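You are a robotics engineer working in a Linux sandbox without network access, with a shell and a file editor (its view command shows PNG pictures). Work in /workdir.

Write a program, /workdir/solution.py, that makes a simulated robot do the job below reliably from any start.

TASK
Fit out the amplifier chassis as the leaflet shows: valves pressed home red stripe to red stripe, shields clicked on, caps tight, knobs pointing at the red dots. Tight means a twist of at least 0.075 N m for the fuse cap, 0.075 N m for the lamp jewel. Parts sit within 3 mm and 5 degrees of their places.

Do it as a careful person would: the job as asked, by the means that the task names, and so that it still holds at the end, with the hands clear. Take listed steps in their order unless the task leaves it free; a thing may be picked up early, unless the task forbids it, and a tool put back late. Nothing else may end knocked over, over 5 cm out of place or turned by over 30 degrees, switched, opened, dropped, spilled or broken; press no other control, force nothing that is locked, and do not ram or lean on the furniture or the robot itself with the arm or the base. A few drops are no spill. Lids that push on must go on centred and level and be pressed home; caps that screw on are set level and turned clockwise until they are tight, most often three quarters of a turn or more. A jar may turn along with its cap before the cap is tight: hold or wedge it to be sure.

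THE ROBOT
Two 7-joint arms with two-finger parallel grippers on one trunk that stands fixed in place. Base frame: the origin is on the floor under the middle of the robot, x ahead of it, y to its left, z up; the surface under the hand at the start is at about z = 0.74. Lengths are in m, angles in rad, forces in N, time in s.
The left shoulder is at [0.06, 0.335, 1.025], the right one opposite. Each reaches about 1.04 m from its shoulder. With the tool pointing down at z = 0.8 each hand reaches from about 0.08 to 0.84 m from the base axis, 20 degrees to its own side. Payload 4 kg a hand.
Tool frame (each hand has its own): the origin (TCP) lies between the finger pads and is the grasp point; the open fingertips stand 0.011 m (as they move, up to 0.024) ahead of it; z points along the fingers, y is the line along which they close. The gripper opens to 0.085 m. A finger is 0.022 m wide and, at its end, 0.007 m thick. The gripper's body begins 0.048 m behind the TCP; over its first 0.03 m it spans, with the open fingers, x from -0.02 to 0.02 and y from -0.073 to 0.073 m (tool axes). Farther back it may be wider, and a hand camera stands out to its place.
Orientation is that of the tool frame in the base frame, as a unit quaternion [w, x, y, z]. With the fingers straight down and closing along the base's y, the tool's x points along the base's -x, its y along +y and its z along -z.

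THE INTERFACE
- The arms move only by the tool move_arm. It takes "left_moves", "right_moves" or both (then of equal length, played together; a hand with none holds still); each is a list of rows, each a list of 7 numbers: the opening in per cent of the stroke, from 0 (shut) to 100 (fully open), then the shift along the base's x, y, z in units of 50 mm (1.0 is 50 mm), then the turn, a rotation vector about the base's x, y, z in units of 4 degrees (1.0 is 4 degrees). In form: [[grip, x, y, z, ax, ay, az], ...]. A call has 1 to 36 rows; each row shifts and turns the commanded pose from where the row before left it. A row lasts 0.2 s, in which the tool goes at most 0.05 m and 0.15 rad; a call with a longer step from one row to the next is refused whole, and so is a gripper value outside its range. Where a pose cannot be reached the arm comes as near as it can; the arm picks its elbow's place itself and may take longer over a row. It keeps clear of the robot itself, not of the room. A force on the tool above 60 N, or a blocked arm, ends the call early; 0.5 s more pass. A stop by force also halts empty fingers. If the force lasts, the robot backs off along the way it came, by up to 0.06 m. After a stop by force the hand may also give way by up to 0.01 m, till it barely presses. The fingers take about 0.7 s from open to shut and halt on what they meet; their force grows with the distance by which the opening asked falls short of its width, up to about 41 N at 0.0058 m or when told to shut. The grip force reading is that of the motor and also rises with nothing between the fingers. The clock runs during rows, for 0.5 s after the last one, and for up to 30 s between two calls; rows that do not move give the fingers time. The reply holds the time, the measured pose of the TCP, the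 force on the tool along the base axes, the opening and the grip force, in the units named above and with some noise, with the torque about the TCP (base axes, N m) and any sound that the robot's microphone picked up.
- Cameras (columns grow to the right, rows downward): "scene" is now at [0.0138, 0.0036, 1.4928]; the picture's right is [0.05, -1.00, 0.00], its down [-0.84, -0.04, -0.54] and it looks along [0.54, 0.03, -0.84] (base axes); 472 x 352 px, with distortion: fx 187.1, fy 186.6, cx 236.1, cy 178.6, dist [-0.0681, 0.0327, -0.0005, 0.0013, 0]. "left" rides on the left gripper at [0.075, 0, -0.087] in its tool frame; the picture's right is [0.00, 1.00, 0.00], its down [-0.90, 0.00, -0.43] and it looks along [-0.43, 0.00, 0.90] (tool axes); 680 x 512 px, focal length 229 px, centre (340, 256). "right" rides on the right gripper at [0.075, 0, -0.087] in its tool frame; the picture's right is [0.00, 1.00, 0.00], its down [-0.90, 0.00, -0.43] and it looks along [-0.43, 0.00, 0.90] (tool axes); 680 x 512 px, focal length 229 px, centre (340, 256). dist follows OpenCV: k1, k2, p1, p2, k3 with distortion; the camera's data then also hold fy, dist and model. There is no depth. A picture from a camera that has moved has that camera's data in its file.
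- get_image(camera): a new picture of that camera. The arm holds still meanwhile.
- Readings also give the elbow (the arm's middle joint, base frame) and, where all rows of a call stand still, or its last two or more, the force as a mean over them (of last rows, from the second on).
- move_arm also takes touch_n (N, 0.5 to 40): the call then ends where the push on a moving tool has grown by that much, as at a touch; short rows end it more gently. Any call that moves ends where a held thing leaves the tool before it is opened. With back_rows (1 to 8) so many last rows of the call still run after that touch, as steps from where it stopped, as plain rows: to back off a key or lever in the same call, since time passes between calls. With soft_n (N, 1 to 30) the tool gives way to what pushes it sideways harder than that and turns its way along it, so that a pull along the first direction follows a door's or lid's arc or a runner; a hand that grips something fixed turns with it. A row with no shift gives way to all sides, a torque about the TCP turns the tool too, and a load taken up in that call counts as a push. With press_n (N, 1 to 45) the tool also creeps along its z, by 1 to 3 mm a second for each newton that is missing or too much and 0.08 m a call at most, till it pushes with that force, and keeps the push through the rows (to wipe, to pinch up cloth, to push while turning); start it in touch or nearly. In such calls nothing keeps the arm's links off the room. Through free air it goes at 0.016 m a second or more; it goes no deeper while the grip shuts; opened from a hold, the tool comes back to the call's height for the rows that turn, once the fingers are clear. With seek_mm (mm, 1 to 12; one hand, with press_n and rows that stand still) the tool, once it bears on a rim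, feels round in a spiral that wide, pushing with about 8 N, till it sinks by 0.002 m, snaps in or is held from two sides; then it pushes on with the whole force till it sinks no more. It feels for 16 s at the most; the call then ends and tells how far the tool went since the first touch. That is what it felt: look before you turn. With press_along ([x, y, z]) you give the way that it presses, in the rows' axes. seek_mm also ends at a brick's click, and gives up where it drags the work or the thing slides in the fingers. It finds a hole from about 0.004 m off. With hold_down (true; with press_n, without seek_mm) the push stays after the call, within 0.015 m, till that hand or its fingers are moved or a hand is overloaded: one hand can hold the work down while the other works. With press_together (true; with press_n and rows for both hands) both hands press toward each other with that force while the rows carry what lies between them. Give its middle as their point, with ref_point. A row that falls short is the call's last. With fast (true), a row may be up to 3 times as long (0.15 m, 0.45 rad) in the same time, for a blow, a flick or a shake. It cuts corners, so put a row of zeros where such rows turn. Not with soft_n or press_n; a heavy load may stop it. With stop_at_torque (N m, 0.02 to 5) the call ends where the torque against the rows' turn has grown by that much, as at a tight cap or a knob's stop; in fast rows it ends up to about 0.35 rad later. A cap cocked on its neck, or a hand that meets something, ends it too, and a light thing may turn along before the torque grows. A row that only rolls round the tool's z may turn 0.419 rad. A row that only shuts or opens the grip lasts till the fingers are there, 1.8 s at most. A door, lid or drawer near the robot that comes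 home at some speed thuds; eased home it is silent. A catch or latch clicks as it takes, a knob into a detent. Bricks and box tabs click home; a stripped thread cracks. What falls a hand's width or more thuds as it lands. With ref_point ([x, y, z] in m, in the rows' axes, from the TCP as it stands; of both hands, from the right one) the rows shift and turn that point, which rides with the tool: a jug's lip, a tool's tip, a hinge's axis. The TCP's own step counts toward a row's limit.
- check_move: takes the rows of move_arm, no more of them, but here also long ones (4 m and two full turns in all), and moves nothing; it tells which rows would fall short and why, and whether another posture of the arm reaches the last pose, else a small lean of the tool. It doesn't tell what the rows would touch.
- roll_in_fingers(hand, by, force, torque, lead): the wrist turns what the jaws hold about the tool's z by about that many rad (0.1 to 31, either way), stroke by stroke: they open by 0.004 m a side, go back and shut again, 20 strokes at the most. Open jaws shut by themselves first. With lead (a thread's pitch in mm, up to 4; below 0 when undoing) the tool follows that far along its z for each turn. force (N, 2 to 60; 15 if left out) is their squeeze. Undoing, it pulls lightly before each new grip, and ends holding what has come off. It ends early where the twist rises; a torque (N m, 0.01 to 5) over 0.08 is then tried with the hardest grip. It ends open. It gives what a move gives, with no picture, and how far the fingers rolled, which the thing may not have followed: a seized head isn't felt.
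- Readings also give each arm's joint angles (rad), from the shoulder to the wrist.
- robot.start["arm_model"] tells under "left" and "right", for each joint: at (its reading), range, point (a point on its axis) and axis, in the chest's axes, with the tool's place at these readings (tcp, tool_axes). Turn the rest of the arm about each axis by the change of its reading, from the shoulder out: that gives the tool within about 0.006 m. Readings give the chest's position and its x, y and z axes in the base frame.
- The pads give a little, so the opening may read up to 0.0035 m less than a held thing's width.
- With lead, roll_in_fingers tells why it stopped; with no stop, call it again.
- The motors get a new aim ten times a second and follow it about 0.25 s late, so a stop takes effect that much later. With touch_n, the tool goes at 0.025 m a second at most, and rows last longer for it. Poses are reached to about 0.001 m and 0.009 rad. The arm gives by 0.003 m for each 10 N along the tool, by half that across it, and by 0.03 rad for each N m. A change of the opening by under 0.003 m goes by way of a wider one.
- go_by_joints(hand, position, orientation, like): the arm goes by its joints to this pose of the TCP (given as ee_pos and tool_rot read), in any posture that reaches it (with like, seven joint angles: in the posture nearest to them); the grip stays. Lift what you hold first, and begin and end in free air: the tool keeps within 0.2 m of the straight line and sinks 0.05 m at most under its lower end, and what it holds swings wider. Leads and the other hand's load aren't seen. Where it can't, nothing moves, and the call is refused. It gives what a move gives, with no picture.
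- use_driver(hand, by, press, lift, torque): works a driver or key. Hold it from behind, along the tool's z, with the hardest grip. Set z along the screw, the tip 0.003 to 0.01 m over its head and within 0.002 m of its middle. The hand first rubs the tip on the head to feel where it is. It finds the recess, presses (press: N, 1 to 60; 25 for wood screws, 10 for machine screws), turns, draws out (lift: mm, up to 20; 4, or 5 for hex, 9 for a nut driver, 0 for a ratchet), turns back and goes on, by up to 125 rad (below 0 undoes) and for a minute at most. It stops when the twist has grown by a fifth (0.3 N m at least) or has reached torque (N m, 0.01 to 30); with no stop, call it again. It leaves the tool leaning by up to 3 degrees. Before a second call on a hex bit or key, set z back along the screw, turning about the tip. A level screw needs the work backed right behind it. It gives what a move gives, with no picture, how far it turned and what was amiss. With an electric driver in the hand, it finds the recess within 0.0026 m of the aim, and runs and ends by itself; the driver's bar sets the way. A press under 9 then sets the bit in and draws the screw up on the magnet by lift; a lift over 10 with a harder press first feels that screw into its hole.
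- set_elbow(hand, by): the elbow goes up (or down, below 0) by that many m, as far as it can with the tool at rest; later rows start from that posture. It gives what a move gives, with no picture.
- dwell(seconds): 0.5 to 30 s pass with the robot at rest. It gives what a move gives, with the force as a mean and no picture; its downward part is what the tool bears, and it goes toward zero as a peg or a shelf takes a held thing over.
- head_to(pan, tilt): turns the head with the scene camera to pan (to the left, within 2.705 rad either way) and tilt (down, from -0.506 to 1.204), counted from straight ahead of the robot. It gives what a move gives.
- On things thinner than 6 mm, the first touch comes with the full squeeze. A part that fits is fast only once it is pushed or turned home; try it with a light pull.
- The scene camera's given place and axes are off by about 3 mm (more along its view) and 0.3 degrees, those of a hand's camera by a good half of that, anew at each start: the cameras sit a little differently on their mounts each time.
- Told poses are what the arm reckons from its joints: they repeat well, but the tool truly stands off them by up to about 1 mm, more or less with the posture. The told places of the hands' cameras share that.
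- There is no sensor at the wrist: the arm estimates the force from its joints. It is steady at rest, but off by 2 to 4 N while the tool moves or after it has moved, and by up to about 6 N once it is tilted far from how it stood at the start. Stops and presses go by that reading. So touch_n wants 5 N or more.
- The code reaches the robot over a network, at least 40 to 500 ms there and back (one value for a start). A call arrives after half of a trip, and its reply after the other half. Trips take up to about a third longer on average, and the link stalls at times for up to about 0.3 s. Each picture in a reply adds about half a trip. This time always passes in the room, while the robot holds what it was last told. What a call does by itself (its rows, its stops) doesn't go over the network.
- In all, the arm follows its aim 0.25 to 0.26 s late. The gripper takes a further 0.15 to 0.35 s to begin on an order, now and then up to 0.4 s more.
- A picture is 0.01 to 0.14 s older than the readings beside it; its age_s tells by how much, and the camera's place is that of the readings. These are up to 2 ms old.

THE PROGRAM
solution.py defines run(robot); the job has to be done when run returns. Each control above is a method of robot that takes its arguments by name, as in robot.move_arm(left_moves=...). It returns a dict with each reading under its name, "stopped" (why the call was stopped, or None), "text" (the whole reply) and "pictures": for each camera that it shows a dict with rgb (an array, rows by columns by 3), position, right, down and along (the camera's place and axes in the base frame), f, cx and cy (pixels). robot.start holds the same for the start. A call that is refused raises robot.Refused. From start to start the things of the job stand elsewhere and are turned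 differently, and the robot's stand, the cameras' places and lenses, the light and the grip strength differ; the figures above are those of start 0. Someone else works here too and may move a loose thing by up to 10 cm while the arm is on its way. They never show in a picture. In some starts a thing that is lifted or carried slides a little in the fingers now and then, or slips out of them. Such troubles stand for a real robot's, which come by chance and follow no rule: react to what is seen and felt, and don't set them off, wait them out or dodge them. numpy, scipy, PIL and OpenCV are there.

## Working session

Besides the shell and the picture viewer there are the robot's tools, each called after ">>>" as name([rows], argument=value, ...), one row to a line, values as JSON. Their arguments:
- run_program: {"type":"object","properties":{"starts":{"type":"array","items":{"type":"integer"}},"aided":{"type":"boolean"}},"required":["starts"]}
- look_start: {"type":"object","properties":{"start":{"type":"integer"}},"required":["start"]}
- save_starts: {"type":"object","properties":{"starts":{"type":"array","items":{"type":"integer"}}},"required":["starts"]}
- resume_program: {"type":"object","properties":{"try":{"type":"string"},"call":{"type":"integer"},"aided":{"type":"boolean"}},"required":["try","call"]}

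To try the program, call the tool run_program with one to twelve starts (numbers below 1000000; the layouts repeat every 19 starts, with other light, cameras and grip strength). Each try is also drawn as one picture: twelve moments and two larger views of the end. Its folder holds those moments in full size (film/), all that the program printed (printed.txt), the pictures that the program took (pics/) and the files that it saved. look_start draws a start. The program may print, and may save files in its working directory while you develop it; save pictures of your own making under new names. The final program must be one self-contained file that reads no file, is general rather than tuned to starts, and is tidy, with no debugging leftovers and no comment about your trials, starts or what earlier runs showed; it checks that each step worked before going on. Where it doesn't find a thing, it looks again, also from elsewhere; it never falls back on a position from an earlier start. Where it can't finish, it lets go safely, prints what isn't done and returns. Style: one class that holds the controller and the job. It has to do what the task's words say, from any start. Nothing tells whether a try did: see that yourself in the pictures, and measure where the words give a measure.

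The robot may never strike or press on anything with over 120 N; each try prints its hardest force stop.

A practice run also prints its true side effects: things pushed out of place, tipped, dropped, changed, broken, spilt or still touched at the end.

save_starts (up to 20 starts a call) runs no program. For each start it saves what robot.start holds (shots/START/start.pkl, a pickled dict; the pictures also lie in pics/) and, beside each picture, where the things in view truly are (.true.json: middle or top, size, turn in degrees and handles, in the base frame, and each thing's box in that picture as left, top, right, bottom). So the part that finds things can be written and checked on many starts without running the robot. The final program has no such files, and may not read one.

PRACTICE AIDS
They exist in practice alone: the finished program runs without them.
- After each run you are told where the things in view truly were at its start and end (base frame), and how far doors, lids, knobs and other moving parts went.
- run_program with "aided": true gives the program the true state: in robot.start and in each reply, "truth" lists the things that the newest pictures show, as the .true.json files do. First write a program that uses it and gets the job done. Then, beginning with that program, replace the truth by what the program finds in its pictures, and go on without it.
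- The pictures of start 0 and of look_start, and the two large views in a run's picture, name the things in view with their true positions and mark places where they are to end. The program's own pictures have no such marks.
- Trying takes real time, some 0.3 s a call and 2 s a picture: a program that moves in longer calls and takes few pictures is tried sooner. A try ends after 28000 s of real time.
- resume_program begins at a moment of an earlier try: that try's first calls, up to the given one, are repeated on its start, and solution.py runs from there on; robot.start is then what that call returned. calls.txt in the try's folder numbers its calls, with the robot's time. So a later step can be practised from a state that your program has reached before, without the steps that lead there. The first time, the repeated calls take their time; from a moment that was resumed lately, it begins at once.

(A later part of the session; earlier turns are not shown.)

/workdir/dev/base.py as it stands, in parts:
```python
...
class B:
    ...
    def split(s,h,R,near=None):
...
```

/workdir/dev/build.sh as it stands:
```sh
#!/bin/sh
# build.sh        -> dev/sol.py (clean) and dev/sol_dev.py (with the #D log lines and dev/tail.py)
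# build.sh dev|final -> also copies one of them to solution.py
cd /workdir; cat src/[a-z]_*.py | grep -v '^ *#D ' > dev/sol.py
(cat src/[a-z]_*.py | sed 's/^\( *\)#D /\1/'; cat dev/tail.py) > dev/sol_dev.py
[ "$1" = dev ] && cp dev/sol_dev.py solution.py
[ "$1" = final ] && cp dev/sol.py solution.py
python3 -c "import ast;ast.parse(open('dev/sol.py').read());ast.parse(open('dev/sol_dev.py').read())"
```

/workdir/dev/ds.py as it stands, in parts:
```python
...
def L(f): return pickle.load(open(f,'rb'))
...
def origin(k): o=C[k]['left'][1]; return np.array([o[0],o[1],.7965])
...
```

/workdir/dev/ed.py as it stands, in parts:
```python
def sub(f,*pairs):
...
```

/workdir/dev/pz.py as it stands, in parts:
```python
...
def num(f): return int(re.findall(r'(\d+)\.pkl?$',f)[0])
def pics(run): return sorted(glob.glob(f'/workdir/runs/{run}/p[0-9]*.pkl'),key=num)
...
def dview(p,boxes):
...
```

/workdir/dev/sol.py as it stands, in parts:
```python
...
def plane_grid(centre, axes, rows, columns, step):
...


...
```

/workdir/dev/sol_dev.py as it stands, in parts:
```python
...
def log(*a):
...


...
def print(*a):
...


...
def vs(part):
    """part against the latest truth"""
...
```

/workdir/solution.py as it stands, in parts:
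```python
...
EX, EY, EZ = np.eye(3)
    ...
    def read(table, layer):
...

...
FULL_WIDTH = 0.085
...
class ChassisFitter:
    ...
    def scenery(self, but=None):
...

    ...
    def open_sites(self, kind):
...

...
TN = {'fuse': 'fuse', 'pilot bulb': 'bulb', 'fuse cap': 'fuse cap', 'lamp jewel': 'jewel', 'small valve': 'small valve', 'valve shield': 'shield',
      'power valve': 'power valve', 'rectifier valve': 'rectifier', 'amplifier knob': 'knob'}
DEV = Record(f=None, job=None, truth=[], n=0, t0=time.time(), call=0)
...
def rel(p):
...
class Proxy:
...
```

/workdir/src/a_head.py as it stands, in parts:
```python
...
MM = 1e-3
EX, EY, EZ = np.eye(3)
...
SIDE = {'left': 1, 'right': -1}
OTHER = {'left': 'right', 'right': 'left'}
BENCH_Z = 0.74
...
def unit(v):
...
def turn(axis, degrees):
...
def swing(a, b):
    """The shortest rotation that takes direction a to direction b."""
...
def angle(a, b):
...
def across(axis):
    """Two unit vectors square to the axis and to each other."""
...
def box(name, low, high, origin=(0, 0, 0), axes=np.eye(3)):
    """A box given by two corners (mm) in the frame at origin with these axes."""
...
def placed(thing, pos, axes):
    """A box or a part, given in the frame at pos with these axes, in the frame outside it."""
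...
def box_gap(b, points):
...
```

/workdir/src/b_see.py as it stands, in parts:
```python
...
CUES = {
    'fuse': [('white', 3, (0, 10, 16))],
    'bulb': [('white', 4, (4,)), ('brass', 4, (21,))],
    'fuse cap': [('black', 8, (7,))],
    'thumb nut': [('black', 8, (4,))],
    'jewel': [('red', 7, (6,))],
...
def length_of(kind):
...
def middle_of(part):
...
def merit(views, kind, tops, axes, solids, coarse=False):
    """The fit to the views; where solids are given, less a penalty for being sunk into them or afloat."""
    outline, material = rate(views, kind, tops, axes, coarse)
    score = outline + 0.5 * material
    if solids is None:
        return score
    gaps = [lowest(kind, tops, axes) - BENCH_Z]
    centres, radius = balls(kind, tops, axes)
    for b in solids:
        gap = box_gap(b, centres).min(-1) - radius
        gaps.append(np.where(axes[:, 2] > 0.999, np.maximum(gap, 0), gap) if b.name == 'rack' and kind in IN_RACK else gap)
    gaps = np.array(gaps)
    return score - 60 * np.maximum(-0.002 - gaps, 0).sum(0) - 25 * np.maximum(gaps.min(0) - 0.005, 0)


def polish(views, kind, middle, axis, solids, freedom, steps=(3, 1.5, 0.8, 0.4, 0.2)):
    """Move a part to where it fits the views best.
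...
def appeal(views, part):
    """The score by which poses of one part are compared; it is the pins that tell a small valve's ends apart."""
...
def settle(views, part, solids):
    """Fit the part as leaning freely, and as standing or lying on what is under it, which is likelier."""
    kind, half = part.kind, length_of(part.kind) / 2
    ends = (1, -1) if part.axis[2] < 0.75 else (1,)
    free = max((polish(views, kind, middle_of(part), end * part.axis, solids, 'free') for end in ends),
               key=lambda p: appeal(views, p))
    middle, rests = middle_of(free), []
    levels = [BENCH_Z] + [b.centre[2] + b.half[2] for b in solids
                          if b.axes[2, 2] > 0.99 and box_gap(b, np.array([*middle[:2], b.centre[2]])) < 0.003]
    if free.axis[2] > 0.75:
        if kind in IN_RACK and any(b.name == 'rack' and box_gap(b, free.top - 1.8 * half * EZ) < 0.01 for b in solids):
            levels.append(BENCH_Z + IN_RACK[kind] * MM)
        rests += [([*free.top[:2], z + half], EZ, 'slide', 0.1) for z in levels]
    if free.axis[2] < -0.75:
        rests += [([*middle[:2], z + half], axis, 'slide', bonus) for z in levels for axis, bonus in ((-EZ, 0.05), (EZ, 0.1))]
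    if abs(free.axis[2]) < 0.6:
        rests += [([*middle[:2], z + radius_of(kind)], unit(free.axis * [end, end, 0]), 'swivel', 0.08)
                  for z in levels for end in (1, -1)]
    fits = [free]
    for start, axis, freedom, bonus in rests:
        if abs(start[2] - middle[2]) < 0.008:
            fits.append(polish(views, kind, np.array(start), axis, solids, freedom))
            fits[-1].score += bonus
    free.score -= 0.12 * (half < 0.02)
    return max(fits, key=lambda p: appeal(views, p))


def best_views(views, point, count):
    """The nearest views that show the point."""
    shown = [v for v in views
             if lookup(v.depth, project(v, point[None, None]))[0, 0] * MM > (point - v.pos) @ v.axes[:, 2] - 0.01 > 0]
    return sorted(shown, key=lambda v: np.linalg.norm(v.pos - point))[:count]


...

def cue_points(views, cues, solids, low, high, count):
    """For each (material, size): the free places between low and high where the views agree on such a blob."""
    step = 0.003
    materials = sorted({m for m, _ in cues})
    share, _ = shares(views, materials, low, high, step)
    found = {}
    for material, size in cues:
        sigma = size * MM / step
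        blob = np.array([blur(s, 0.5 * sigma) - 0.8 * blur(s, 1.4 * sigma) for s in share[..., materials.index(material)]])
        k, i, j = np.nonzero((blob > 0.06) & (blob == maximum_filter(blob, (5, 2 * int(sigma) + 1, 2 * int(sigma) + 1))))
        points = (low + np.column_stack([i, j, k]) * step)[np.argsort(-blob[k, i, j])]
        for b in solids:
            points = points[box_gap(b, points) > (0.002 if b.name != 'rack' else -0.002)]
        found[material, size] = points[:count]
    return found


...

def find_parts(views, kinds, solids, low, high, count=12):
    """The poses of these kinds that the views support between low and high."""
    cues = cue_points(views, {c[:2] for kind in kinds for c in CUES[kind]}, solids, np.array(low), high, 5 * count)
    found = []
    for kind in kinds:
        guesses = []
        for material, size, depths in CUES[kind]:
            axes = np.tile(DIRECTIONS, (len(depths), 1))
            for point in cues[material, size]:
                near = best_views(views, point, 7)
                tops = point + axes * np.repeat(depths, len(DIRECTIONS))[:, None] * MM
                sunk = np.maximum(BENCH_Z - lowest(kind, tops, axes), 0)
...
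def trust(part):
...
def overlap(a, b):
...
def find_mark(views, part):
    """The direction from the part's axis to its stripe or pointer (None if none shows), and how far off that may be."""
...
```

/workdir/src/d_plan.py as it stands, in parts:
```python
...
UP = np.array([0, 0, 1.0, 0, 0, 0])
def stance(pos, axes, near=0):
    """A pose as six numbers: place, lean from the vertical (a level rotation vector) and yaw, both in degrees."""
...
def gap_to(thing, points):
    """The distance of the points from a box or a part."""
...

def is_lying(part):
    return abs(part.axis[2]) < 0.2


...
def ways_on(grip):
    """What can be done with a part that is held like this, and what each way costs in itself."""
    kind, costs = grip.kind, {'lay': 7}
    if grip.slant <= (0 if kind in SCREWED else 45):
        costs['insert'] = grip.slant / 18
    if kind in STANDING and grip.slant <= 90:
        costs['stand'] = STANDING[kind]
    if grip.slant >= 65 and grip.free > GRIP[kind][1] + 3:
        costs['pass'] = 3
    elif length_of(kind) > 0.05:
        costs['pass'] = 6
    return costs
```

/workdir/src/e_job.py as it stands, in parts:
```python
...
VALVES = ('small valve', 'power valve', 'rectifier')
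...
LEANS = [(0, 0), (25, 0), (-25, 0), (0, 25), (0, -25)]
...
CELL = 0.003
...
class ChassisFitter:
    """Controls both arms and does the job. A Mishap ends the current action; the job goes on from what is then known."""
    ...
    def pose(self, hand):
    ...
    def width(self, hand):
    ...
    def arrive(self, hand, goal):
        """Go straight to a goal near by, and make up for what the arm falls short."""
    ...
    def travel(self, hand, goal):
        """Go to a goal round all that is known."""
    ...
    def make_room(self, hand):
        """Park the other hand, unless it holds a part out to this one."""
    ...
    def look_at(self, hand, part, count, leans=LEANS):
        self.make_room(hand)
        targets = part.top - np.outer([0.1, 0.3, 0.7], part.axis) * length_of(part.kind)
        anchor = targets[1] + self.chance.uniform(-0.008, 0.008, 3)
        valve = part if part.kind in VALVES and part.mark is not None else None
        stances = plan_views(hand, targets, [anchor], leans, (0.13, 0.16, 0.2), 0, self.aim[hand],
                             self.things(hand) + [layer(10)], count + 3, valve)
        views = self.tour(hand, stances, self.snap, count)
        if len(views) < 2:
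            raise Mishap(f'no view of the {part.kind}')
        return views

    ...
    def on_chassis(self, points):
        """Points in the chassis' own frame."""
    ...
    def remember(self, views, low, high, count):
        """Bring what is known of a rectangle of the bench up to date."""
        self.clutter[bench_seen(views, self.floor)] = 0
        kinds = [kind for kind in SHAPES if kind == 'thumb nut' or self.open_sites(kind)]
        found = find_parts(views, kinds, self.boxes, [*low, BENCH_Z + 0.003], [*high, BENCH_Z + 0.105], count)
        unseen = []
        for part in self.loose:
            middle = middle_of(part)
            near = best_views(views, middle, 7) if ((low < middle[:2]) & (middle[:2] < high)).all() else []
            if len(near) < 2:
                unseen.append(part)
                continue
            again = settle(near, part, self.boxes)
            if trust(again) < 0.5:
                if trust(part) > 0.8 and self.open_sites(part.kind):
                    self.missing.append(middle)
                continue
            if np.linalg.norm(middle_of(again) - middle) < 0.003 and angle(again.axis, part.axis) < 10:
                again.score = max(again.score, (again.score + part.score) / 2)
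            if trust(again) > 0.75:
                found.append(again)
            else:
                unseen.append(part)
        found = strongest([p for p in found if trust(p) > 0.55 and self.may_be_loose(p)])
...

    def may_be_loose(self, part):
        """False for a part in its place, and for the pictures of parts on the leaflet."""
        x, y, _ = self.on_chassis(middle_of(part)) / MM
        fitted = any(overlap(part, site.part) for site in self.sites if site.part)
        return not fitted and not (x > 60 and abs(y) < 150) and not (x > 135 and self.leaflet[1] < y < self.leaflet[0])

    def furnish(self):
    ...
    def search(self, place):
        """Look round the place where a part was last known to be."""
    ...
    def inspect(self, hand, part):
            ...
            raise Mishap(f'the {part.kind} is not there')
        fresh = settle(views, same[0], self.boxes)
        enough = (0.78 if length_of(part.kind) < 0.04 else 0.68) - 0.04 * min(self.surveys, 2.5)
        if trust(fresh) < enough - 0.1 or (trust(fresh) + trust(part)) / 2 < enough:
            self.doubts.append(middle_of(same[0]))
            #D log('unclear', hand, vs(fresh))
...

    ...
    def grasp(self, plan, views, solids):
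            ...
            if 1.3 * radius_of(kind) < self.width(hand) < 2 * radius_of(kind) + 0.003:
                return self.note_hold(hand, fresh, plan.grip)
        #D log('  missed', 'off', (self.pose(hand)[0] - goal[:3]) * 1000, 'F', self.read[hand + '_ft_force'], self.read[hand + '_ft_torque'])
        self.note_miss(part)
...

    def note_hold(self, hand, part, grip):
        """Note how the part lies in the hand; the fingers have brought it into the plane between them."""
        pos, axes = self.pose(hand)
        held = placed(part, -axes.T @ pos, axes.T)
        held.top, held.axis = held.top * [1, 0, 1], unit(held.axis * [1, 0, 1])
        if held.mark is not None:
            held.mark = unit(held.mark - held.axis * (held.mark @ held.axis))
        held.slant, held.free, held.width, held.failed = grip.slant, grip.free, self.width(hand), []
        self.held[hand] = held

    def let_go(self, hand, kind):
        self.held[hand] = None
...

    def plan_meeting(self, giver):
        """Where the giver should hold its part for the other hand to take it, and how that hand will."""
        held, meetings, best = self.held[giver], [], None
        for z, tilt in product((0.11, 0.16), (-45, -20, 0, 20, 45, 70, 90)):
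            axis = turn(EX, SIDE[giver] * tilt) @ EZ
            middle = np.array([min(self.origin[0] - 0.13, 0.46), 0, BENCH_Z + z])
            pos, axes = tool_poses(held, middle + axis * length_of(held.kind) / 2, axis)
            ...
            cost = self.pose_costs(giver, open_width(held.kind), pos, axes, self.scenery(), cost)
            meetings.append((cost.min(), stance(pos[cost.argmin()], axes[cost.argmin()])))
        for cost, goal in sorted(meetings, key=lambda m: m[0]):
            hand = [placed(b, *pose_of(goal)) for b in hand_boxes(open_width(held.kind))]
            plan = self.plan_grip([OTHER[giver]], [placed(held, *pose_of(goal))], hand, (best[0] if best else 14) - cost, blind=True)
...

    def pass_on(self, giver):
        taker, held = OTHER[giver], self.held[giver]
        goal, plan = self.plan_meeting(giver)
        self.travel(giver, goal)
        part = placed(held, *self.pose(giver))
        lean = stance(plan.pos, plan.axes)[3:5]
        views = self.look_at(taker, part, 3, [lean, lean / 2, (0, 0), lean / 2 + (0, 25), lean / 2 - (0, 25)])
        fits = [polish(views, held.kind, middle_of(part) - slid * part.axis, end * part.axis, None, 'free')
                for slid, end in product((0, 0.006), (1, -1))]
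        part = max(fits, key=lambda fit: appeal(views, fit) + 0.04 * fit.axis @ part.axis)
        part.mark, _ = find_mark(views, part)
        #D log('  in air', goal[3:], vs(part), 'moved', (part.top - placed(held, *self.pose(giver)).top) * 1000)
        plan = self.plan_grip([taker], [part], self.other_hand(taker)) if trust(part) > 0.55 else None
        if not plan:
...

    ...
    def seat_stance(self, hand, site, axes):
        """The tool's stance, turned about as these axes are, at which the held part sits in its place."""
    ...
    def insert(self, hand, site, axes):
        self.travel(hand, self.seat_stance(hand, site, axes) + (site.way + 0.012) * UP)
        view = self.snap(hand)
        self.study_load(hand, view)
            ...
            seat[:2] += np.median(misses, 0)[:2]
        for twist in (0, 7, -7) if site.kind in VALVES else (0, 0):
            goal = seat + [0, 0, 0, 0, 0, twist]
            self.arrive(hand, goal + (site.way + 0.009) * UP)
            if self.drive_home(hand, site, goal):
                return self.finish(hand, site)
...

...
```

```bash
cd /workdir/dev; cp -r ../src ../src_030; cat ed.py; cat > e1.py <<'E'
from ed import sub
sub('b_see.py','''def best_views(views, point, count):''','''def refit(views, part, solids, hinges, most):
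    """The best of many fits, begun with the part tilted by up to so many degrees about each hinge and slid along itself."""
    half = length_of(part.kind) / 2
    axes = [turn(hinge, degrees) @ part.axis for hinge in hinges for degrees in range(-most, most + 1, 4)]
    starts = [(middle_of(part) + end * half * (part.axis - axis) - slid * axis, axis)
              for axis in axes for end, slid in product((-0.6, 0, 0.6), (0, 0.006, 0.014))]
    starts += [(middle_of(part) - slid * part.axis, -part.axis) for slid in (0, 0.006)]
    fits = [polish(views, part.kind, *start, solids, 'free', (1.5, 0.8, 0.4)) for start in starts]
    best = max(fits, key=lambda fit: appeal(views, fit) - 0.002 * min(angle(fit.axis, part.axis), 40))
    return polish(views, part.kind, middle_of(best), best.axis, solids, 'free', (0.4, 0.2))


def best_views(views, point, count):''',
'''def cue_points(views, cues, solids, low, high, count):''','''def cue_points(views, cues, taken, low, high, count):''',
'''        for b in solids:
            points = points[box_gap(b, points) > (0.002 if b.name != 'rack' else -0.002)]
''','''        for thing in taken:
            points = points[gap_to(thing, points) > (-0.002 if getattr(thing, 'name', '') == 'rack' else 0.002)]
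''',
'''def find_parts(views, kinds, solids, low, high, count=12):
    """The poses of these kinds that the views support between low and high."""
    cues = cue_points(views, {c[:2] for kind in kinds for c in CUES[kind]}, solids, np.array(low), high, 5 * count)
''','''def find_parts(views, kinds, solids, barred, low, high, count):
    """The poses of these kinds that the views support between low and high, outside of what is barred."""
    cues = cue_points(views, {c[:2] for kind in kinds for c in CUES[kind]}, solids + barred, np.array(low), high, 5 * count)
''')
sub('e_job.py',
'''        found = find_parts(views, kinds, self.boxes, [*low, BENCH_Z + 0.003], [*high, BENCH_Z + 0.105], count)
''','''        ceiling = BENCH_Z + 0.105 + 0.045 * bool(self.surveys)
        found = find_parts(views, kinds, self.boxes, self.barred(), [*low, BENCH_Z + 0.003], [*high, ceiling], count)
''',
'''    def may_be_loose(self, part):
        """False for a part in its place, and for the pictures of parts on the leaflet."""
        x, y, _ = self.on_chassis(middle_of(part)) / MM
        fitted = any(overlap(part, site.part) for site in self.sites if site.part)
        return not fitted and not (x > 60 and abs(y) < 150) and not (x > 135 and self.leaflet[1] < y < self.leaflet[0])
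''','''    def barred(self):
        """Where no loose part is to be sought: in a fitted one, or in the pictures of parts on the leaflet."""
        rear = [box('rear', (x, right, -100), (400, left, 400), self.origin, self.axes)
                for x, left, right in ((60, 150, -150), (135, *self.leaflet))]
        return rear + [site.part for site in self.sites if site.part]

    def may_be_loose(self, part):
        return not any(overlap(part, thing) if hasattr(thing, 'kind') else box_gap(thing, middle_of(part)) < 0
                       for thing in self.barred())
''',
'''        fresh = settle(views, same[0], self.boxes)
''','''        fresh = settle(views, same[0], self.boxes)
        if 0.01 < abs(fresh.axis[2]) < 0.9999:
            fresh = settle(views, refit(views, fresh, self.boxes, across(fresh.axis), 12), self.boxes)
''',
'''        self.make_room(hand)
        marks = None if held.mark is None else held.mark[None]
''','''        if held.failed and not held.gauged and is_long(held.kind):
            held.gauged = True
            self.travel(hand, min(self.offers(hand, (-45, -20)), key=lambda offer: offer[0])[1])
            self.gauge_load(hand, LEANS)
        self.make_room(hand)
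        marks = None if held.mark is None else held.mark[None]
''',
'''    def plan_meeting(self, giver):
        """Where the giver should hold its part for the other hand to take it, and how that hand will."""
        held, meetings, best = self.held[giver], [], None
        for z, tilt in product((0.11, 0.16), (-45, -20, 0, 20, 45, 70, 90)):
            axis = turn(EX, SIDE[giver] * tilt) @ EZ
''','''    def offers(self, giver, tilts):
        """Costs and stances at which the hand holds its part out, the top tilted toward the other hand by these angles."""
        held = self.held[giver]
        for z, tilt in product((0.11, 0.16), tilts):
            axis = turn(EX, SIDE[giver] * tilt) @ EZ
''',
'''            meetings.append((cost.min(), stance(pos[cost.argmin()], axes[cost.argmin()])))
        for cost, goal in sorted(meetings, key=lambda m: m[0]):
''','''            yield cost.min(), stance(pos[cost.argmin()], axes[cost.argmin()])

    def plan_meeting(self, giver):
        """Where the giver should hold its part for the other hand to take it, and how that hand will."""
        held, best = self.held[giver], None
        for cost, goal in sorted(self.offers(giver, (-45, -20, 0, 20, 45, 70, 90)), key=lambda offer: offer[0]):
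''',
'''    def pass_on(self, giver):
''','''    def gauge_load(self, hand, leans):
        """See with the other hand's camera how the held part has slid or pivoted; returns the part and those views."""
        held, (pos, axes) = self.held[hand], self.pose(hand)
        thought = placed(held, pos, axes)
        views = self.look_at(OTHER[hand], thought, 3, leans)
        part = refit(views, thought, None, [axes[:, 1]], 24)
        part.mark, _ = find_mark(views, part)
        #D log('  in air', self.aim[hand][3:], vs(part), 'moved', (part.top - thought.top) * 1000, 'by', angle(part.axis, thought.axis))
        if trust(part) > 0.65 and angle(part.axis, thought.axis) < 45:
            if part.mark is None and thought.mark is not None:
                part.mark = swing(thought.axis, part.axis) @ thought.mark
            vars(held).update(in_fingers(part, pos, axes))
        return part, views

    def pass_on(self, giver):
''',
'''        part = placed(held, *self.pose(giver))
        lean = stance(plan.pos, plan.axes)[3:5]
        views = self.look_at(taker, part, 3, [lean, lean / 2, (0, 0), lean / 2 + (0, 25), lean / 2 - (0, 25)])
        fits = [polish(views, held.kind, middle_of(part) - slid * part.axis, end * part.axis, None, 'free')
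                for slid, end in product((0, 0.006), (1, -1))]
        part = max(fits, key=lambda fit: appeal(views, fit) + 0.04 * fit.axis @ part.axis)
        part.mark, _ = find_mark(views, part)
        #D log('  in air', goal[3:], vs(part), 'moved', (part.top - placed(held, *self.pose(giver)).top) * 1000)
''','''        lean = stance(plan.pos, plan.axes)[3:5]
        part, views = self.gauge_load(giver, [lean, lean / 2, (0, 0), lean / 2 + (0, 25), lean / 2 - (0, 25)])
''',
'''                return self.note_hold(hand, fresh, plan.grip)
''','''                self.held[hand] = Record(kind=kind, **in_fingers(fresh, *self.pose(hand)), slant=plan.grip.slant,
                                         free=plan.grip.free, width=self.width(hand), failed=[], gauged=False)
                return
''',
'''    def note_hold(self, hand, part, grip):
        """Note how the part lies in the hand; the fingers have brought it into the plane between them."""
        pos, axes = self.pose(hand)
        held = placed(part, -axes.T @ pos, axes.T)
        held.top, held.axis = held.top * [1, 0, 1], unit(held.axis * [1, 0, 1])
        if held.mark is not None:
            held.mark = unit(held.mark - held.axis * (held.mark @ held.axis))
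        held.slant, held.free, held.width, held.failed = grip.slant, grip.free, self.width(hand), []
        self.held[hand] = held

''','',
'''        self.travel(hand, self.seat_stance(hand, site, axes) + (site.way + 0.012) * UP)
''','''        """Bring the held part over its place, high enough to allow for a slide in the fingers, and fit it."""
        self.travel(hand, self.seat_stance(hand, site, axes) + (site.way + 0.02) * UP)
''',
'''        for twist in (0, 7, -7) if site.kind in VALVES else (0, 0):
            goal = seat + [0, 0, 0, 0, 0, twist]
            self.arrive(hand, goal + (site.way + 0.009) * UP)
''','''        twists = (0, 7, -7) if site.kind in VALVES else (0, 0)
        for twist in twists[:1] if is_long(site.kind) and not self.held[hand].gauged else twists:
            goal = seat + [0, 0, 0, 0, 0, twist]
            self.arrive(hand, goal + (site.way + 0.017) * UP)
''')
sub('d_plan.py','''def is_lying(part):''','''def in_fingers(part, pos, axes):
    """The top, axis and mark of a part in the frame of the tool, whose fingers bring it into the plane between them."""
    held = placed(part, -axes.T @ pos, axes.T)
    axis = unit(held.axis * [1, 0, 1])
    mark = None if held.mark is None else unit(held.mark - axis * (held.mark @ axis))
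    return dict(top=held.top * [1, 0, 1], axis=axis, mark=mark)


def is_long(kind):
    return length_of(kind) > 0.05


def is_lying(part):''',
'''    elif length_of(kind) > 0.05:
        costs['pass'] = 6''','''    elif is_long(kind):
        costs['pass'] = 6''')
E
python e1.py; cd ..; grep -n 'def placed' -A12 src/a_head.py; grep -n 'def turn' -A4 src/a_head.py;  grep -n 'def across' -A5 src/a_head.py; grep -n 'def box(' -A8 src/a_head.py; grep -n '^STANDOFF\|^PLENTY' src/*.py; grep -n 'trust(held\|held.score' src/*.py; cat dev/t7.py | head -70
```

```text
def sub(f,*pairs):
    p='/workdir/src/'+f; s=open(p).read()
    for a,b in zip(pairs[::2],pairs[1::2]):
        assert s.count(a)==1,(s.count(a),a)
        s=s.replace(a,b)
    open(p,'w').write(s)
70:def placed(thing, pos, axes):
71-    """A box or a part, given in the frame at pos with these axes, in the frame outside it."""
72-    fields = dict(vars(thing))
73-    for name, value in vars(thing).items():
74-        if name in ('centre', 'top'):
75-            fields[name] = pos + axes @ value
76-        elif name in ('axes', 'axis', 'mark') and value is not None:
77-            fields[name] = axes @ value
78-    return Record(**fields)
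79-
80-
81-def box_gap(b, points):
82-    q = abs((points - b.centre) @ b.axes) - b.half
29:def turn(axis, degrees):
30-    return Rotation.from_rotvec(np.radians(degrees) * unit(np.asarray(axis, float))).as_matrix()
31-
32-
33-def swing(a, b):
50:def across(axis):
51-    """Two unit vectors square to the axis and to each other."""
52-    u = unit(np.cross(EY if abs(axis[2]) > 0.7 else EZ, axis))
53-    return u, np.cross(axis, u)
54-
55-
60:def box(name, low, high, origin=(0, 0, 0), axes=np.eye(3)):
61-    """A box given by two corners (mm) in the frame at origin with these axes."""
62-    low, high = np.array(low) * MM, np.array(high) * MM
63-    return Record(name=name, centre=origin + axes @ (low + high) / 2, half=abs(high - low) / 2, axes=axes)
64-
65-
66-def corners(b):
67-    return b.centre + np.array(list(product((-1, 1), repeat=3))) * b.half @ b.axes.T
68-
src/d_plan.py:8:PLENTY = 0.03
src/d_plan.py:9:STANDOFF = 0.045
"""planning-only dry run on the stored layouts"""
from ds import *
import t3
class Fake:
    class Refused(Exception): pass
    def __init__(s,k):
        s.start=L(f'/workdir/shots/{k}/start.pkl'); s.r=dict(s.start); s.r['left_joint angles']=s.r['right_joint angles']=[0,.3,0,1,0,1,0]; s.t=0; s.notes=[]
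    def check_move(s,**k): return {'text':'every row is in reach'}
    def go_by_joints(s,hand,position,orientation,like):
        r=s.r=dict(s.r); r[hand+'_ee_pos']=np.array(position); r[hand+'_tool_rot']=np.array(orientation); s.notes.append('JOINTS'); return r
    def move_arm(s,left_moves=None,right_moves=None,**k):
        h,rows=('left',left_moves) if left_moves else ('right',right_moves); r=s.r=dict(s.r)
        for row in rows:
            assert np.linalg.norm(row[1:4])<=1 and np.linalg.norm(row[4:])*4<8.59,row
            w,x,y,z=r[h+'_tool_rot']; q=(Rotation.from_rotvec(np.array(row[4:])*4,degrees=True)*Rotation.from_quat([x,y,z,w])).as_quat()
            r[h+'_tool_rot']=q[[3,0,1,2]]; r[h+'_ee_pos']=np.array(r[h+'_ee_pos'])+np.array(row[1:4])*.05; r[h+'_gripper_width']=row[0]*.00085 or .02
        s.t+=.2*len(rows)+.8; r['stopped']=None; r['text']=''; return r
def prep(k):
    o,V,B,leaf,rack=t3.scene(k); F=[]
    f=ChassisFitter(Fake(k)); f.leaflet,f.rack=leaf,rack; f.lay_out(o,np.eye(3))
    for i,g in enumerate((1,-1)):
        low=o[:2]+[-.22,min(-g*.01,g*.4)]; f.remember(V[14*i:14*i+14],low,low+[.51,.41],8)
    pickle.dump((o,leaf,rack,f.loose,f.clutter),open(f'/workdir/v/lay{k}.pk','wb'))
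def load(k):
    o,leaf,rack,loose,cl=L(f'/workdir/v/lay{k}.pk'); f=ChassisFitter(Fake(k)); f.leaflet,f.rack=leaf,rack; f.lay_out(o,np.eye(3)); f.loose=loose; f.clutter=cl; f.surveys=1
    tv=f.travel
    def travel(h,g):
        a=f.aim[h].copy()
        try: tv(h,g)
        except Mishap:
            f.robot.notes.append(f'noway {h} {np.round(np.r_[(a[:3]-o)*1000,a[3:]])}->{np.round(np.r_[(g[:3]-o)*1000,g[3:]])}')
            pickle.dump(dict(hand=h,start=a,goal=g,things=f.things(h),haze=f.haze(),held=f.held[h],width=f.width(h),o=o),open(f'/workdir/v/nw{k}_{len(f.robot.notes)}.pk','wb')); raise
    f.travel=travel
    f.snap=lambda h:None; f.check_loads=lambda s:None
    return f
def dry(k):
    f=load(k); f.read=f.robot.r; out=[]; t0=time.process_time()
    def take(plan):
        f.make_room(plan.hand); f.set_opening(plan.hand,open_width(plan.part.kind)); g=stance(plan.pos,plan.axes); f.travel(plan.hand,drawn_back(g)); f.slide(plan.hand,g); f.note_hold(plan.hand,plan.part,plan.grip)
    for kind,*_ in STEPS:
        s=''
        for it in range(14):
            try:
                h=f.holder()
                if h:
                    held=f.held[h]; f.make_room(h)
                    plan=min(f.plan_sequels(h,held,None if held.mark is None else held.mark[None],f.scenery(),f.free_spots(None),tried=held.failed),key=lambda p:p.cost[0]); held.failed.append(plan.way)
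                    if plan.way=='insert':
                        seat=f.seat_stance(h,plan.site,plan.axes[0]); f.travel(h,seat+(plan.site.way+.012)*UP); f.slide(h,seat); plan.site.part=Record(kind=kind,top=plan.site.top,axis=EZ,mark=plan.site.mark); plan.site.done=True; f.let_go(h,kind); f.look_at(h,plan.site.part,2)
                    elif plan.way=='pass':
                        g,p=f.plan_meeting(h); f.travel(h,g); le=stance(p.pos,p.axes)[3:5]; f.look_at(p.hand,p.part,3,[le,le/2,(0,0)])
                        if p.part.mark is None and kind in MARK: p.part.mark=across(p.part.axis)[0]
                        p=f.plan_grip([p.hand],[p.part],f.other_hand(p.hand)); take(p); f.let_go(h,kind); s+=f'[pass {np.round(g[3:5])} {p.grip.slant} {p.way} {p.cost:.1f}]'
                    else:
                        f.set_down(h,stance(plan.pos[0],plan.axes[0])); s+=f'[{plan.way}]'
                        if f.loose[-1].mark is None and kind in MARK: f.loose[-1].mark=across(f.loose[-1].axis)[0]
                elif f.open_sites(kind):
                    parts=sorted([p for p in f.loose if p.kind==kind and trust(p)>.6],key=lambda p:-trust(p))[:len(f.open_sites(kind))]
                    if not parts: s+=' NOPART'; break
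                    t=time.process_time(); plan=f.plan_grip(SIDE,parts,blind=True); t=time.process_time()-t
                    part=plan.part if plan else parts[0]; push=f.plan_push(part) if f.wants_push(part,plan) else None
                    if push:
                        h,a,b=push; f.push_out(*push); part.top=part.top+(b-a)[:3]/1.2; s+=' PUSH'; continue
                    if not plan: s+=' NOGRIP'; break
                    if plan.cost>2 or plan.grip.slant or t>1: s+=f' {plan.hand[0]}{plan.grip.slant} {plan.way} {plan.cost:.1f} ({t:.0f}s)'
                    f.look_at(plan.hand,plan.part,3); take(plan); f.loose=[p for p in f.loose if p is not plan.part]; f.slide(plan.hand,f.aim[plan.hand]+.03*UP)
                else: break
            except Mishap as e: s+=f' !{e}'
        f.held=dict.fromkeys(SIDE)
        if s: out.append(kind+':'+s)
```

```bash
cd /workdir/dev; cat > e2.py <<'E'
from ed import sub
sub('e_job.py','''        if 0.01 < abs(fresh.axis[2]) < 0.9999:
            fresh = settle(views, refit(views, fresh, self.boxes, across(fresh.axis), 12), self.boxes)
''','''        if is_long(part.kind) and 0.01 < abs(fresh.axis[2]) < 0.9999:
            fresh = max(fresh, refit(views, fresh, self.boxes, across(fresh.axis), 12), key=lambda fit: appeal(views, fit))
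''',
'''            yield cost.min(), stance(pos[cost.argmin()], axes[cost.argmin()])
''','''            if np.isfinite(cost.min()):
                yield cost.min(), stance(pos[cost.argmin()], axes[cost.argmin()])
''')
sub('b_see.py','''    free = max((polish(views, kind, middle_of(part), end * part.axis, solids, 'free') for end in ends),
               key=lambda p: appeal(views, p))
''','''    frees = [polish(views, kind, middle_of(part), end * part.axis, solids, 'free') for end in ends]
    frees.append(polish(views, kind, middle_of(part), part.axis, solids, 'free', (0.8, 0.4, 0.2)))
    free = max(frees, key=lambda p: appeal(views, p))
''')
E
python e2.py; sed -i 's/f.note_hold(plan.hand,plan.part,plan.grip)/f.held[plan.hand]=Record(kind=plan.part.kind,**in_fingers(plan.part,*f.pose(plan.hand)),slant=plan.grip.slant,free=plan.grip.free,width=.02,failed=[],gauged=False)/; s/plan.site.way+.012/plan.site.way+.02/' t7.py; cd ..; sh dev/build.sh; cd dev; cat > q61.py <<'E'
from pz import *
import sys
def job(d):
    j=ChassisFitter.__new__(ChassisFitter); vars(j).update(d); j.floor=plane_grid(np.append(j.origin[:2], BENCH_Z + 0.004), np.eye(3), 110, 180, CELL); return j
if __name__=='__main__':
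  for f in sorted(glob.glob('/workdir/runs/0[23]*/search_*.pk')):
    run=f.split('/')[-2]; n=num(f); d=L(f)
    line=[l for l in open(f'/workdir/runs/{run}/log.txt') if f'#{n} search' in l][0]
    place=d['origin']+np.array(re.search(r'search \[(.*?)\]',line)[1].split(),float)*MM
    views=[dview(L(x),d['boxes']) for x in [x for x in pics(run) if num(x)<=n][-6:]]
    j=job(d); old=[p for p in j.loose]; j.loose=[]
    low, high = np.maximum(place[:2] - 0.14, j.origin[:2] - [0.22, 1]), place[:2] + 0.14
    t=time.process_time(); j.remember(views,low,high,4)
    kind=next(s.kind for s in j.sites if not s.done)
    fm=lambda ps:[f'{np.round((middle_of(p)-j.origin)*1000).astype(int)}{angle(p.axis,EZ):.0f}/{trust(p):.2f}' for p in ps if p.kind==kind and ((low<middle_of(p)[:2])&(middle_of(p)[:2]<high)).all()]
    a,b=fm(old),fm(j.loose)
    print(run[:3],run[9:],n,kind,*a,'=>',*b,f'{time.process_time()-t:.1f}s')
E
python q61.py 2>&1 | cut -c1-210 | tail -42
```

```text
020 32 202 bulb [  6 314 -52]90/0.90 => [ 13 312 -52]90/0.69 [-136  263  -35]0/0.66 3.3s
020 32 240 bulb [ 77 328 -52]90/0.96 => [ 77 328 -52]90/0.96 3.5s
020 32 258 bulb [ 77 327 -52]90/0.94 => [ 77 328 -52]90/0.90 3.3s
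020 32 276 bulb [ 77 327 -52]90/0.87 => [ 77 327 -52]90/0.83 3.3s
020 39 431 small valve [-140  135  -46]90/0.73 => [-139  135  -46]90/0.74 2.3s
020 39 449 small valve [-140  136  -46]90/0.80 => [-140  136  -46]90/0.80 2.0s
020 43 271 jewel [-191   30  -45]0/0.90 => [-191   30  -45]0/0.90 2.6s
020 48 416 small valve [-104  139  -46]90/0.85 => [-104  139  -46]90/0.82 1.7s
020 48 454 small valve [-122   95  -46]90/0.83 => [-122   95  -46]90/0.84 1.6s
020 48 472 small valve [-121   95  -46]90/0.84 => [-121   95  -46]90/0.85 2.3s
020 48 830 knob [   7 -307  -48]0/1.00 [-135 -318  -48]0/0.95 [-134 -201  -48]0/0.92 => [-136 -318  -48]0/0.95 [   7 -307  -48]0/0.94 [-134 -201  -48]0/0.92 0.8s
020 64 188 bulb [ 71 348 -52]90/0.81 => [ 71 348 -52]90/0.81 3.5s
021 64 206 bulb [ 71 348 -52]90/1.03 => [ 71 349 -52]90/1.02 3.2s
021 64 256 bulb [ 80 347 -52]90/0.98 => [ 80 347 -52]90/0.98 2.9s
021 64 294 bulb [ 95 327 -52]90/1.04 => [ 96 328 -52]90/1.04 3.3s
021 64 312 bulb [ 95 328 -52]90/1.03 => [ 95 328 -52]90/1.02 3.1s
022 31 814 knob [-108 -173  -48]0/0.99 [-137 -391  -45]130/0.66 => [-109 -173  -48]0/0.99 [-141 -395  -46]90/0.62 0.7s
022 51 164 bulb [  8 311 -52]90/0.81 => [  8 311 -52]90/0.81 3.3s
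022 58 430 small valve [-139  135  -46]90/0.81 => [-139  135  -46]90/0.81 2.4s
022 58 794 knob [-188 -218  -48]0/0.92 [-138 -391  -47]55/0.60 => [-188 -218  -48]0/0.92 [-142 -392  -47]49/0.62 0.7s
022 67 423 small valve [-131   88  -46]90/0.85 => [-132   88  -46]90/0.85 1.8s
022 67 441 small valve [-132   89  -46]90/0.83 => [-132   89  -46]90/0.81 2.1s
022 83 164 bulb [ 57 301 -52]90/0.94 => [ 57 301 -52]90/0.94 4.1s
022 83 182 bulb [ 57 300 -52]90/0.90 => [ 57 300 -52]90/0.86 3.5s
028 108 167 bulb [-69 316 -52]90/0.84 => [-69 316 -52]90/0.84 3.1s
028 108 185 bulb [-69 316 -52]90/0.78 => [-69 316 -52]90/0.73 3.7s
028 111 766 knob [ -58 -197  -48]0/1.00 => [ -58 -197  -48]0/1.00 0.4s
028 112 689 knob [  -1 -271  -48]0/1.02 [ -51 -247  -48]0/1.00 [-105 -271  -48]0/0.98 [  64 -259  -48]0/0.98 => [  -1 -271  -48]0/1.02 [ -51 -248  -48]0/1.00 [-105 -271  -48]0/0.99 [  65 -259  -48]0/0.98 0.7s
028 200 440 small valve [-122   92  -46]90/0.85 => [-122   92  -46]90/0.85 1.9s
028 200 458 small valve [-122   92  -46]90/0.84 => [-123   92  -46]90/0.84 2.0s
029 115 519 small valve [-150  165  -46]90/0.86 => [-150  165  -46]90/0.86 2.2s
029 116 291 fuse cap [-131  -95  -47]0/0.99 => [-131  -95  -47]0/0.97 [ -73 -352  -47]0/0.61 2.6s
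029 118 522 shield [  50 -196  -21]2/0.76 => [  49 -196  -21]2/0.73 1.8s
029 119 708 knob [  -8 -224  -48]0/0.99 [-106 -183  -48]0/0.96 [  61 -307  -48]0/0.96 [-111 -294  -48]0/0.95 => [  -7 -224  -48]0/0.99 [-106 -183  -48]0/0.96 [  61 -307  -48]0/0.95 [-111 -294  -48]0/0.93 0.7s
030 207 281 fuse cap [-186 -171  -47]0/1.10 => [-186 -171  -47]0/1.10 2.1s
030 221 297 small valve => [  2 -47  21]67/0.55 1.9s
030 227 638 power valve => [ 16 -21  35]42/0.76 1.2s
030 228 794 fuse cap [-186 -244  -47]0/1.03 => [-186 -244  -47]0/1.01 2.2s
030 233 282 fuse cap [-145 -194  -47]0/1.14 => [-145 -194  -47]0/1.12 1.7s
030 254 165 bulb [ 92 298 -52]90/1.05 => [ 92 298 -52]90/1.06 3.7s
030 254 183 bulb [ 92 298 -52]90/1.03 => [ 92 298 -52]90/1.01 3.4s
030 254 221 bulb [110 306 -52]90/1.05 => [110 306 -52]90/1.05 3.5s
```

```bash
cd /workdir/dev; cat build.sh; cat > faults.py <<'E'


# ---------------------------------------------------------------- dev only: injected faults
FAULT = Record(drop=None, rng=None, P_DROP=0.3, P_SKEW=0.25, dropped=0)
_take, _fit_all, _getattr = ChassisFitter.take, ChassisFitter.fit_all, Proxy.__getattr__


def take(self, plan, views):
    _take(self, plan, views)
    if FAULT.rng is None:
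        FAULT.rng = np.random.default_rng(int(abs(self.origin.sum()) * 1e8) % 10**6)
    u, held = FAULT.rng.uniform(), self.held[plan.hand]
    FAULT.drop = None
    if u < FAULT.P_DROP and FAULT.dropped < 2:
        FAULT.drop = int(FAULT.rng.uniform(0, 40))
    elif u > 1 - FAULT.P_SKEW and is_long(held.kind) and not FAULT.dropped:
        piv, slid = FAULT.rng.uniform(-15, 15), FAULT.rng.uniform(0, 0.014)
        c = held.top - held.axis * (held.top @ held.axis)
        R = turn(EY, piv)
        held.axis = R @ held.axis
        held.top = c + R @ (held.top - c) + slid * held.axis
        held.mark = None if held.mark is None else R @ held.mark
        log('FAULT skew', held.kind, piv, slid * 1000)


def fit_all(self, kind):
    self.surveys, FAULT.dropped = 1, 0
    if not _fit_all(self, kind):
        log('FAULT GAVE UP', kind)
        for s in self.open_sites(kind):
            s.done = True
    return True


def _survey(self, hand, old=ChassisFitter.survey):
    if self.surveys >= 2:
        self.surveys = 5
        return
    old(self, hand)


def getattr_(s, name):
    call = _getattr(s, name)
    if name != 'move_arm':
        return call

    def move(**k):
        key = 'left_moves' if 'left_moves' in k else 'right_moves'
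        hand, rows = key[:-6], k[key]
        held = DEV.job.held[hand]
        if FAULT.drop is None or not held or DEV.job.held[OTHER[hand]]:
            return call(**k)
        if 'touch_n' in k:
            FAULT.drop = 0
        if FAULT.drop >= len(rows):
            FAULT.drop -= len(rows)
            return call(**k)
        n, FAULT.drop = FAULT.drop, None
        FAULT.dropped += 1
        wide = 100 * (held.width + 0.007) / FULL_WIDTH
        reply = call(**{key: rows[:n] + [[wide] + [0] * 6] * 6})
        seen = _getattr(s, 'get_image')(camera='scene').get('truth') or []
        log('FAULT drop', held.kind, 'at', rel(np.array(reply[hand + '_ee_pos'])),
            [(rel(np.array(t['centre'])).tolist(), t['tilt']) for t in seen if TN.get(t['name']) == held.kind
             and not any(q.kind == held.kind and np.linalg.norm(middle_of(q) - t['centre']) < 0.01 for q in DEV.job.scenery())])
        return dict(reply, stopped='the held thing left the tool')
    return move


ChassisFitter.take, ChassisFitter.fit_all, ChassisFitter.survey, Proxy.__getattr__ = take, fit_all, _survey, getattr_
E
cd ..; sh dev/build.sh dev; cat dev/faults.py >> solution.py; python -c "import ast;ast.parse(open('solution.py').read())"
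```

```text
#!/bin/sh
# build.sh        -> dev/sol.py (clean) and dev/sol_dev.py (with the #D log lines and dev/tail.py)
# build.sh dev|final -> also copies one of them to solution.py
cd /workdir; cat src/[a-z]_*.py | grep -v '^ *#D ' > dev/sol.py
(cat src/[a-z]_*.py | sed 's/^\( *\)#D /\1/'; cat dev/tail.py) > dev/sol_dev.py
[ "$1" = dev ] && cp dev/sol_dev.py solution.py
[ "$1" = final ] && cp dev/sol.py solution.py
python3 -c "import ast;ast.parse(open('dev/sol.py').read());ast.parse(open('dev/sol_dev.py').read())"
```

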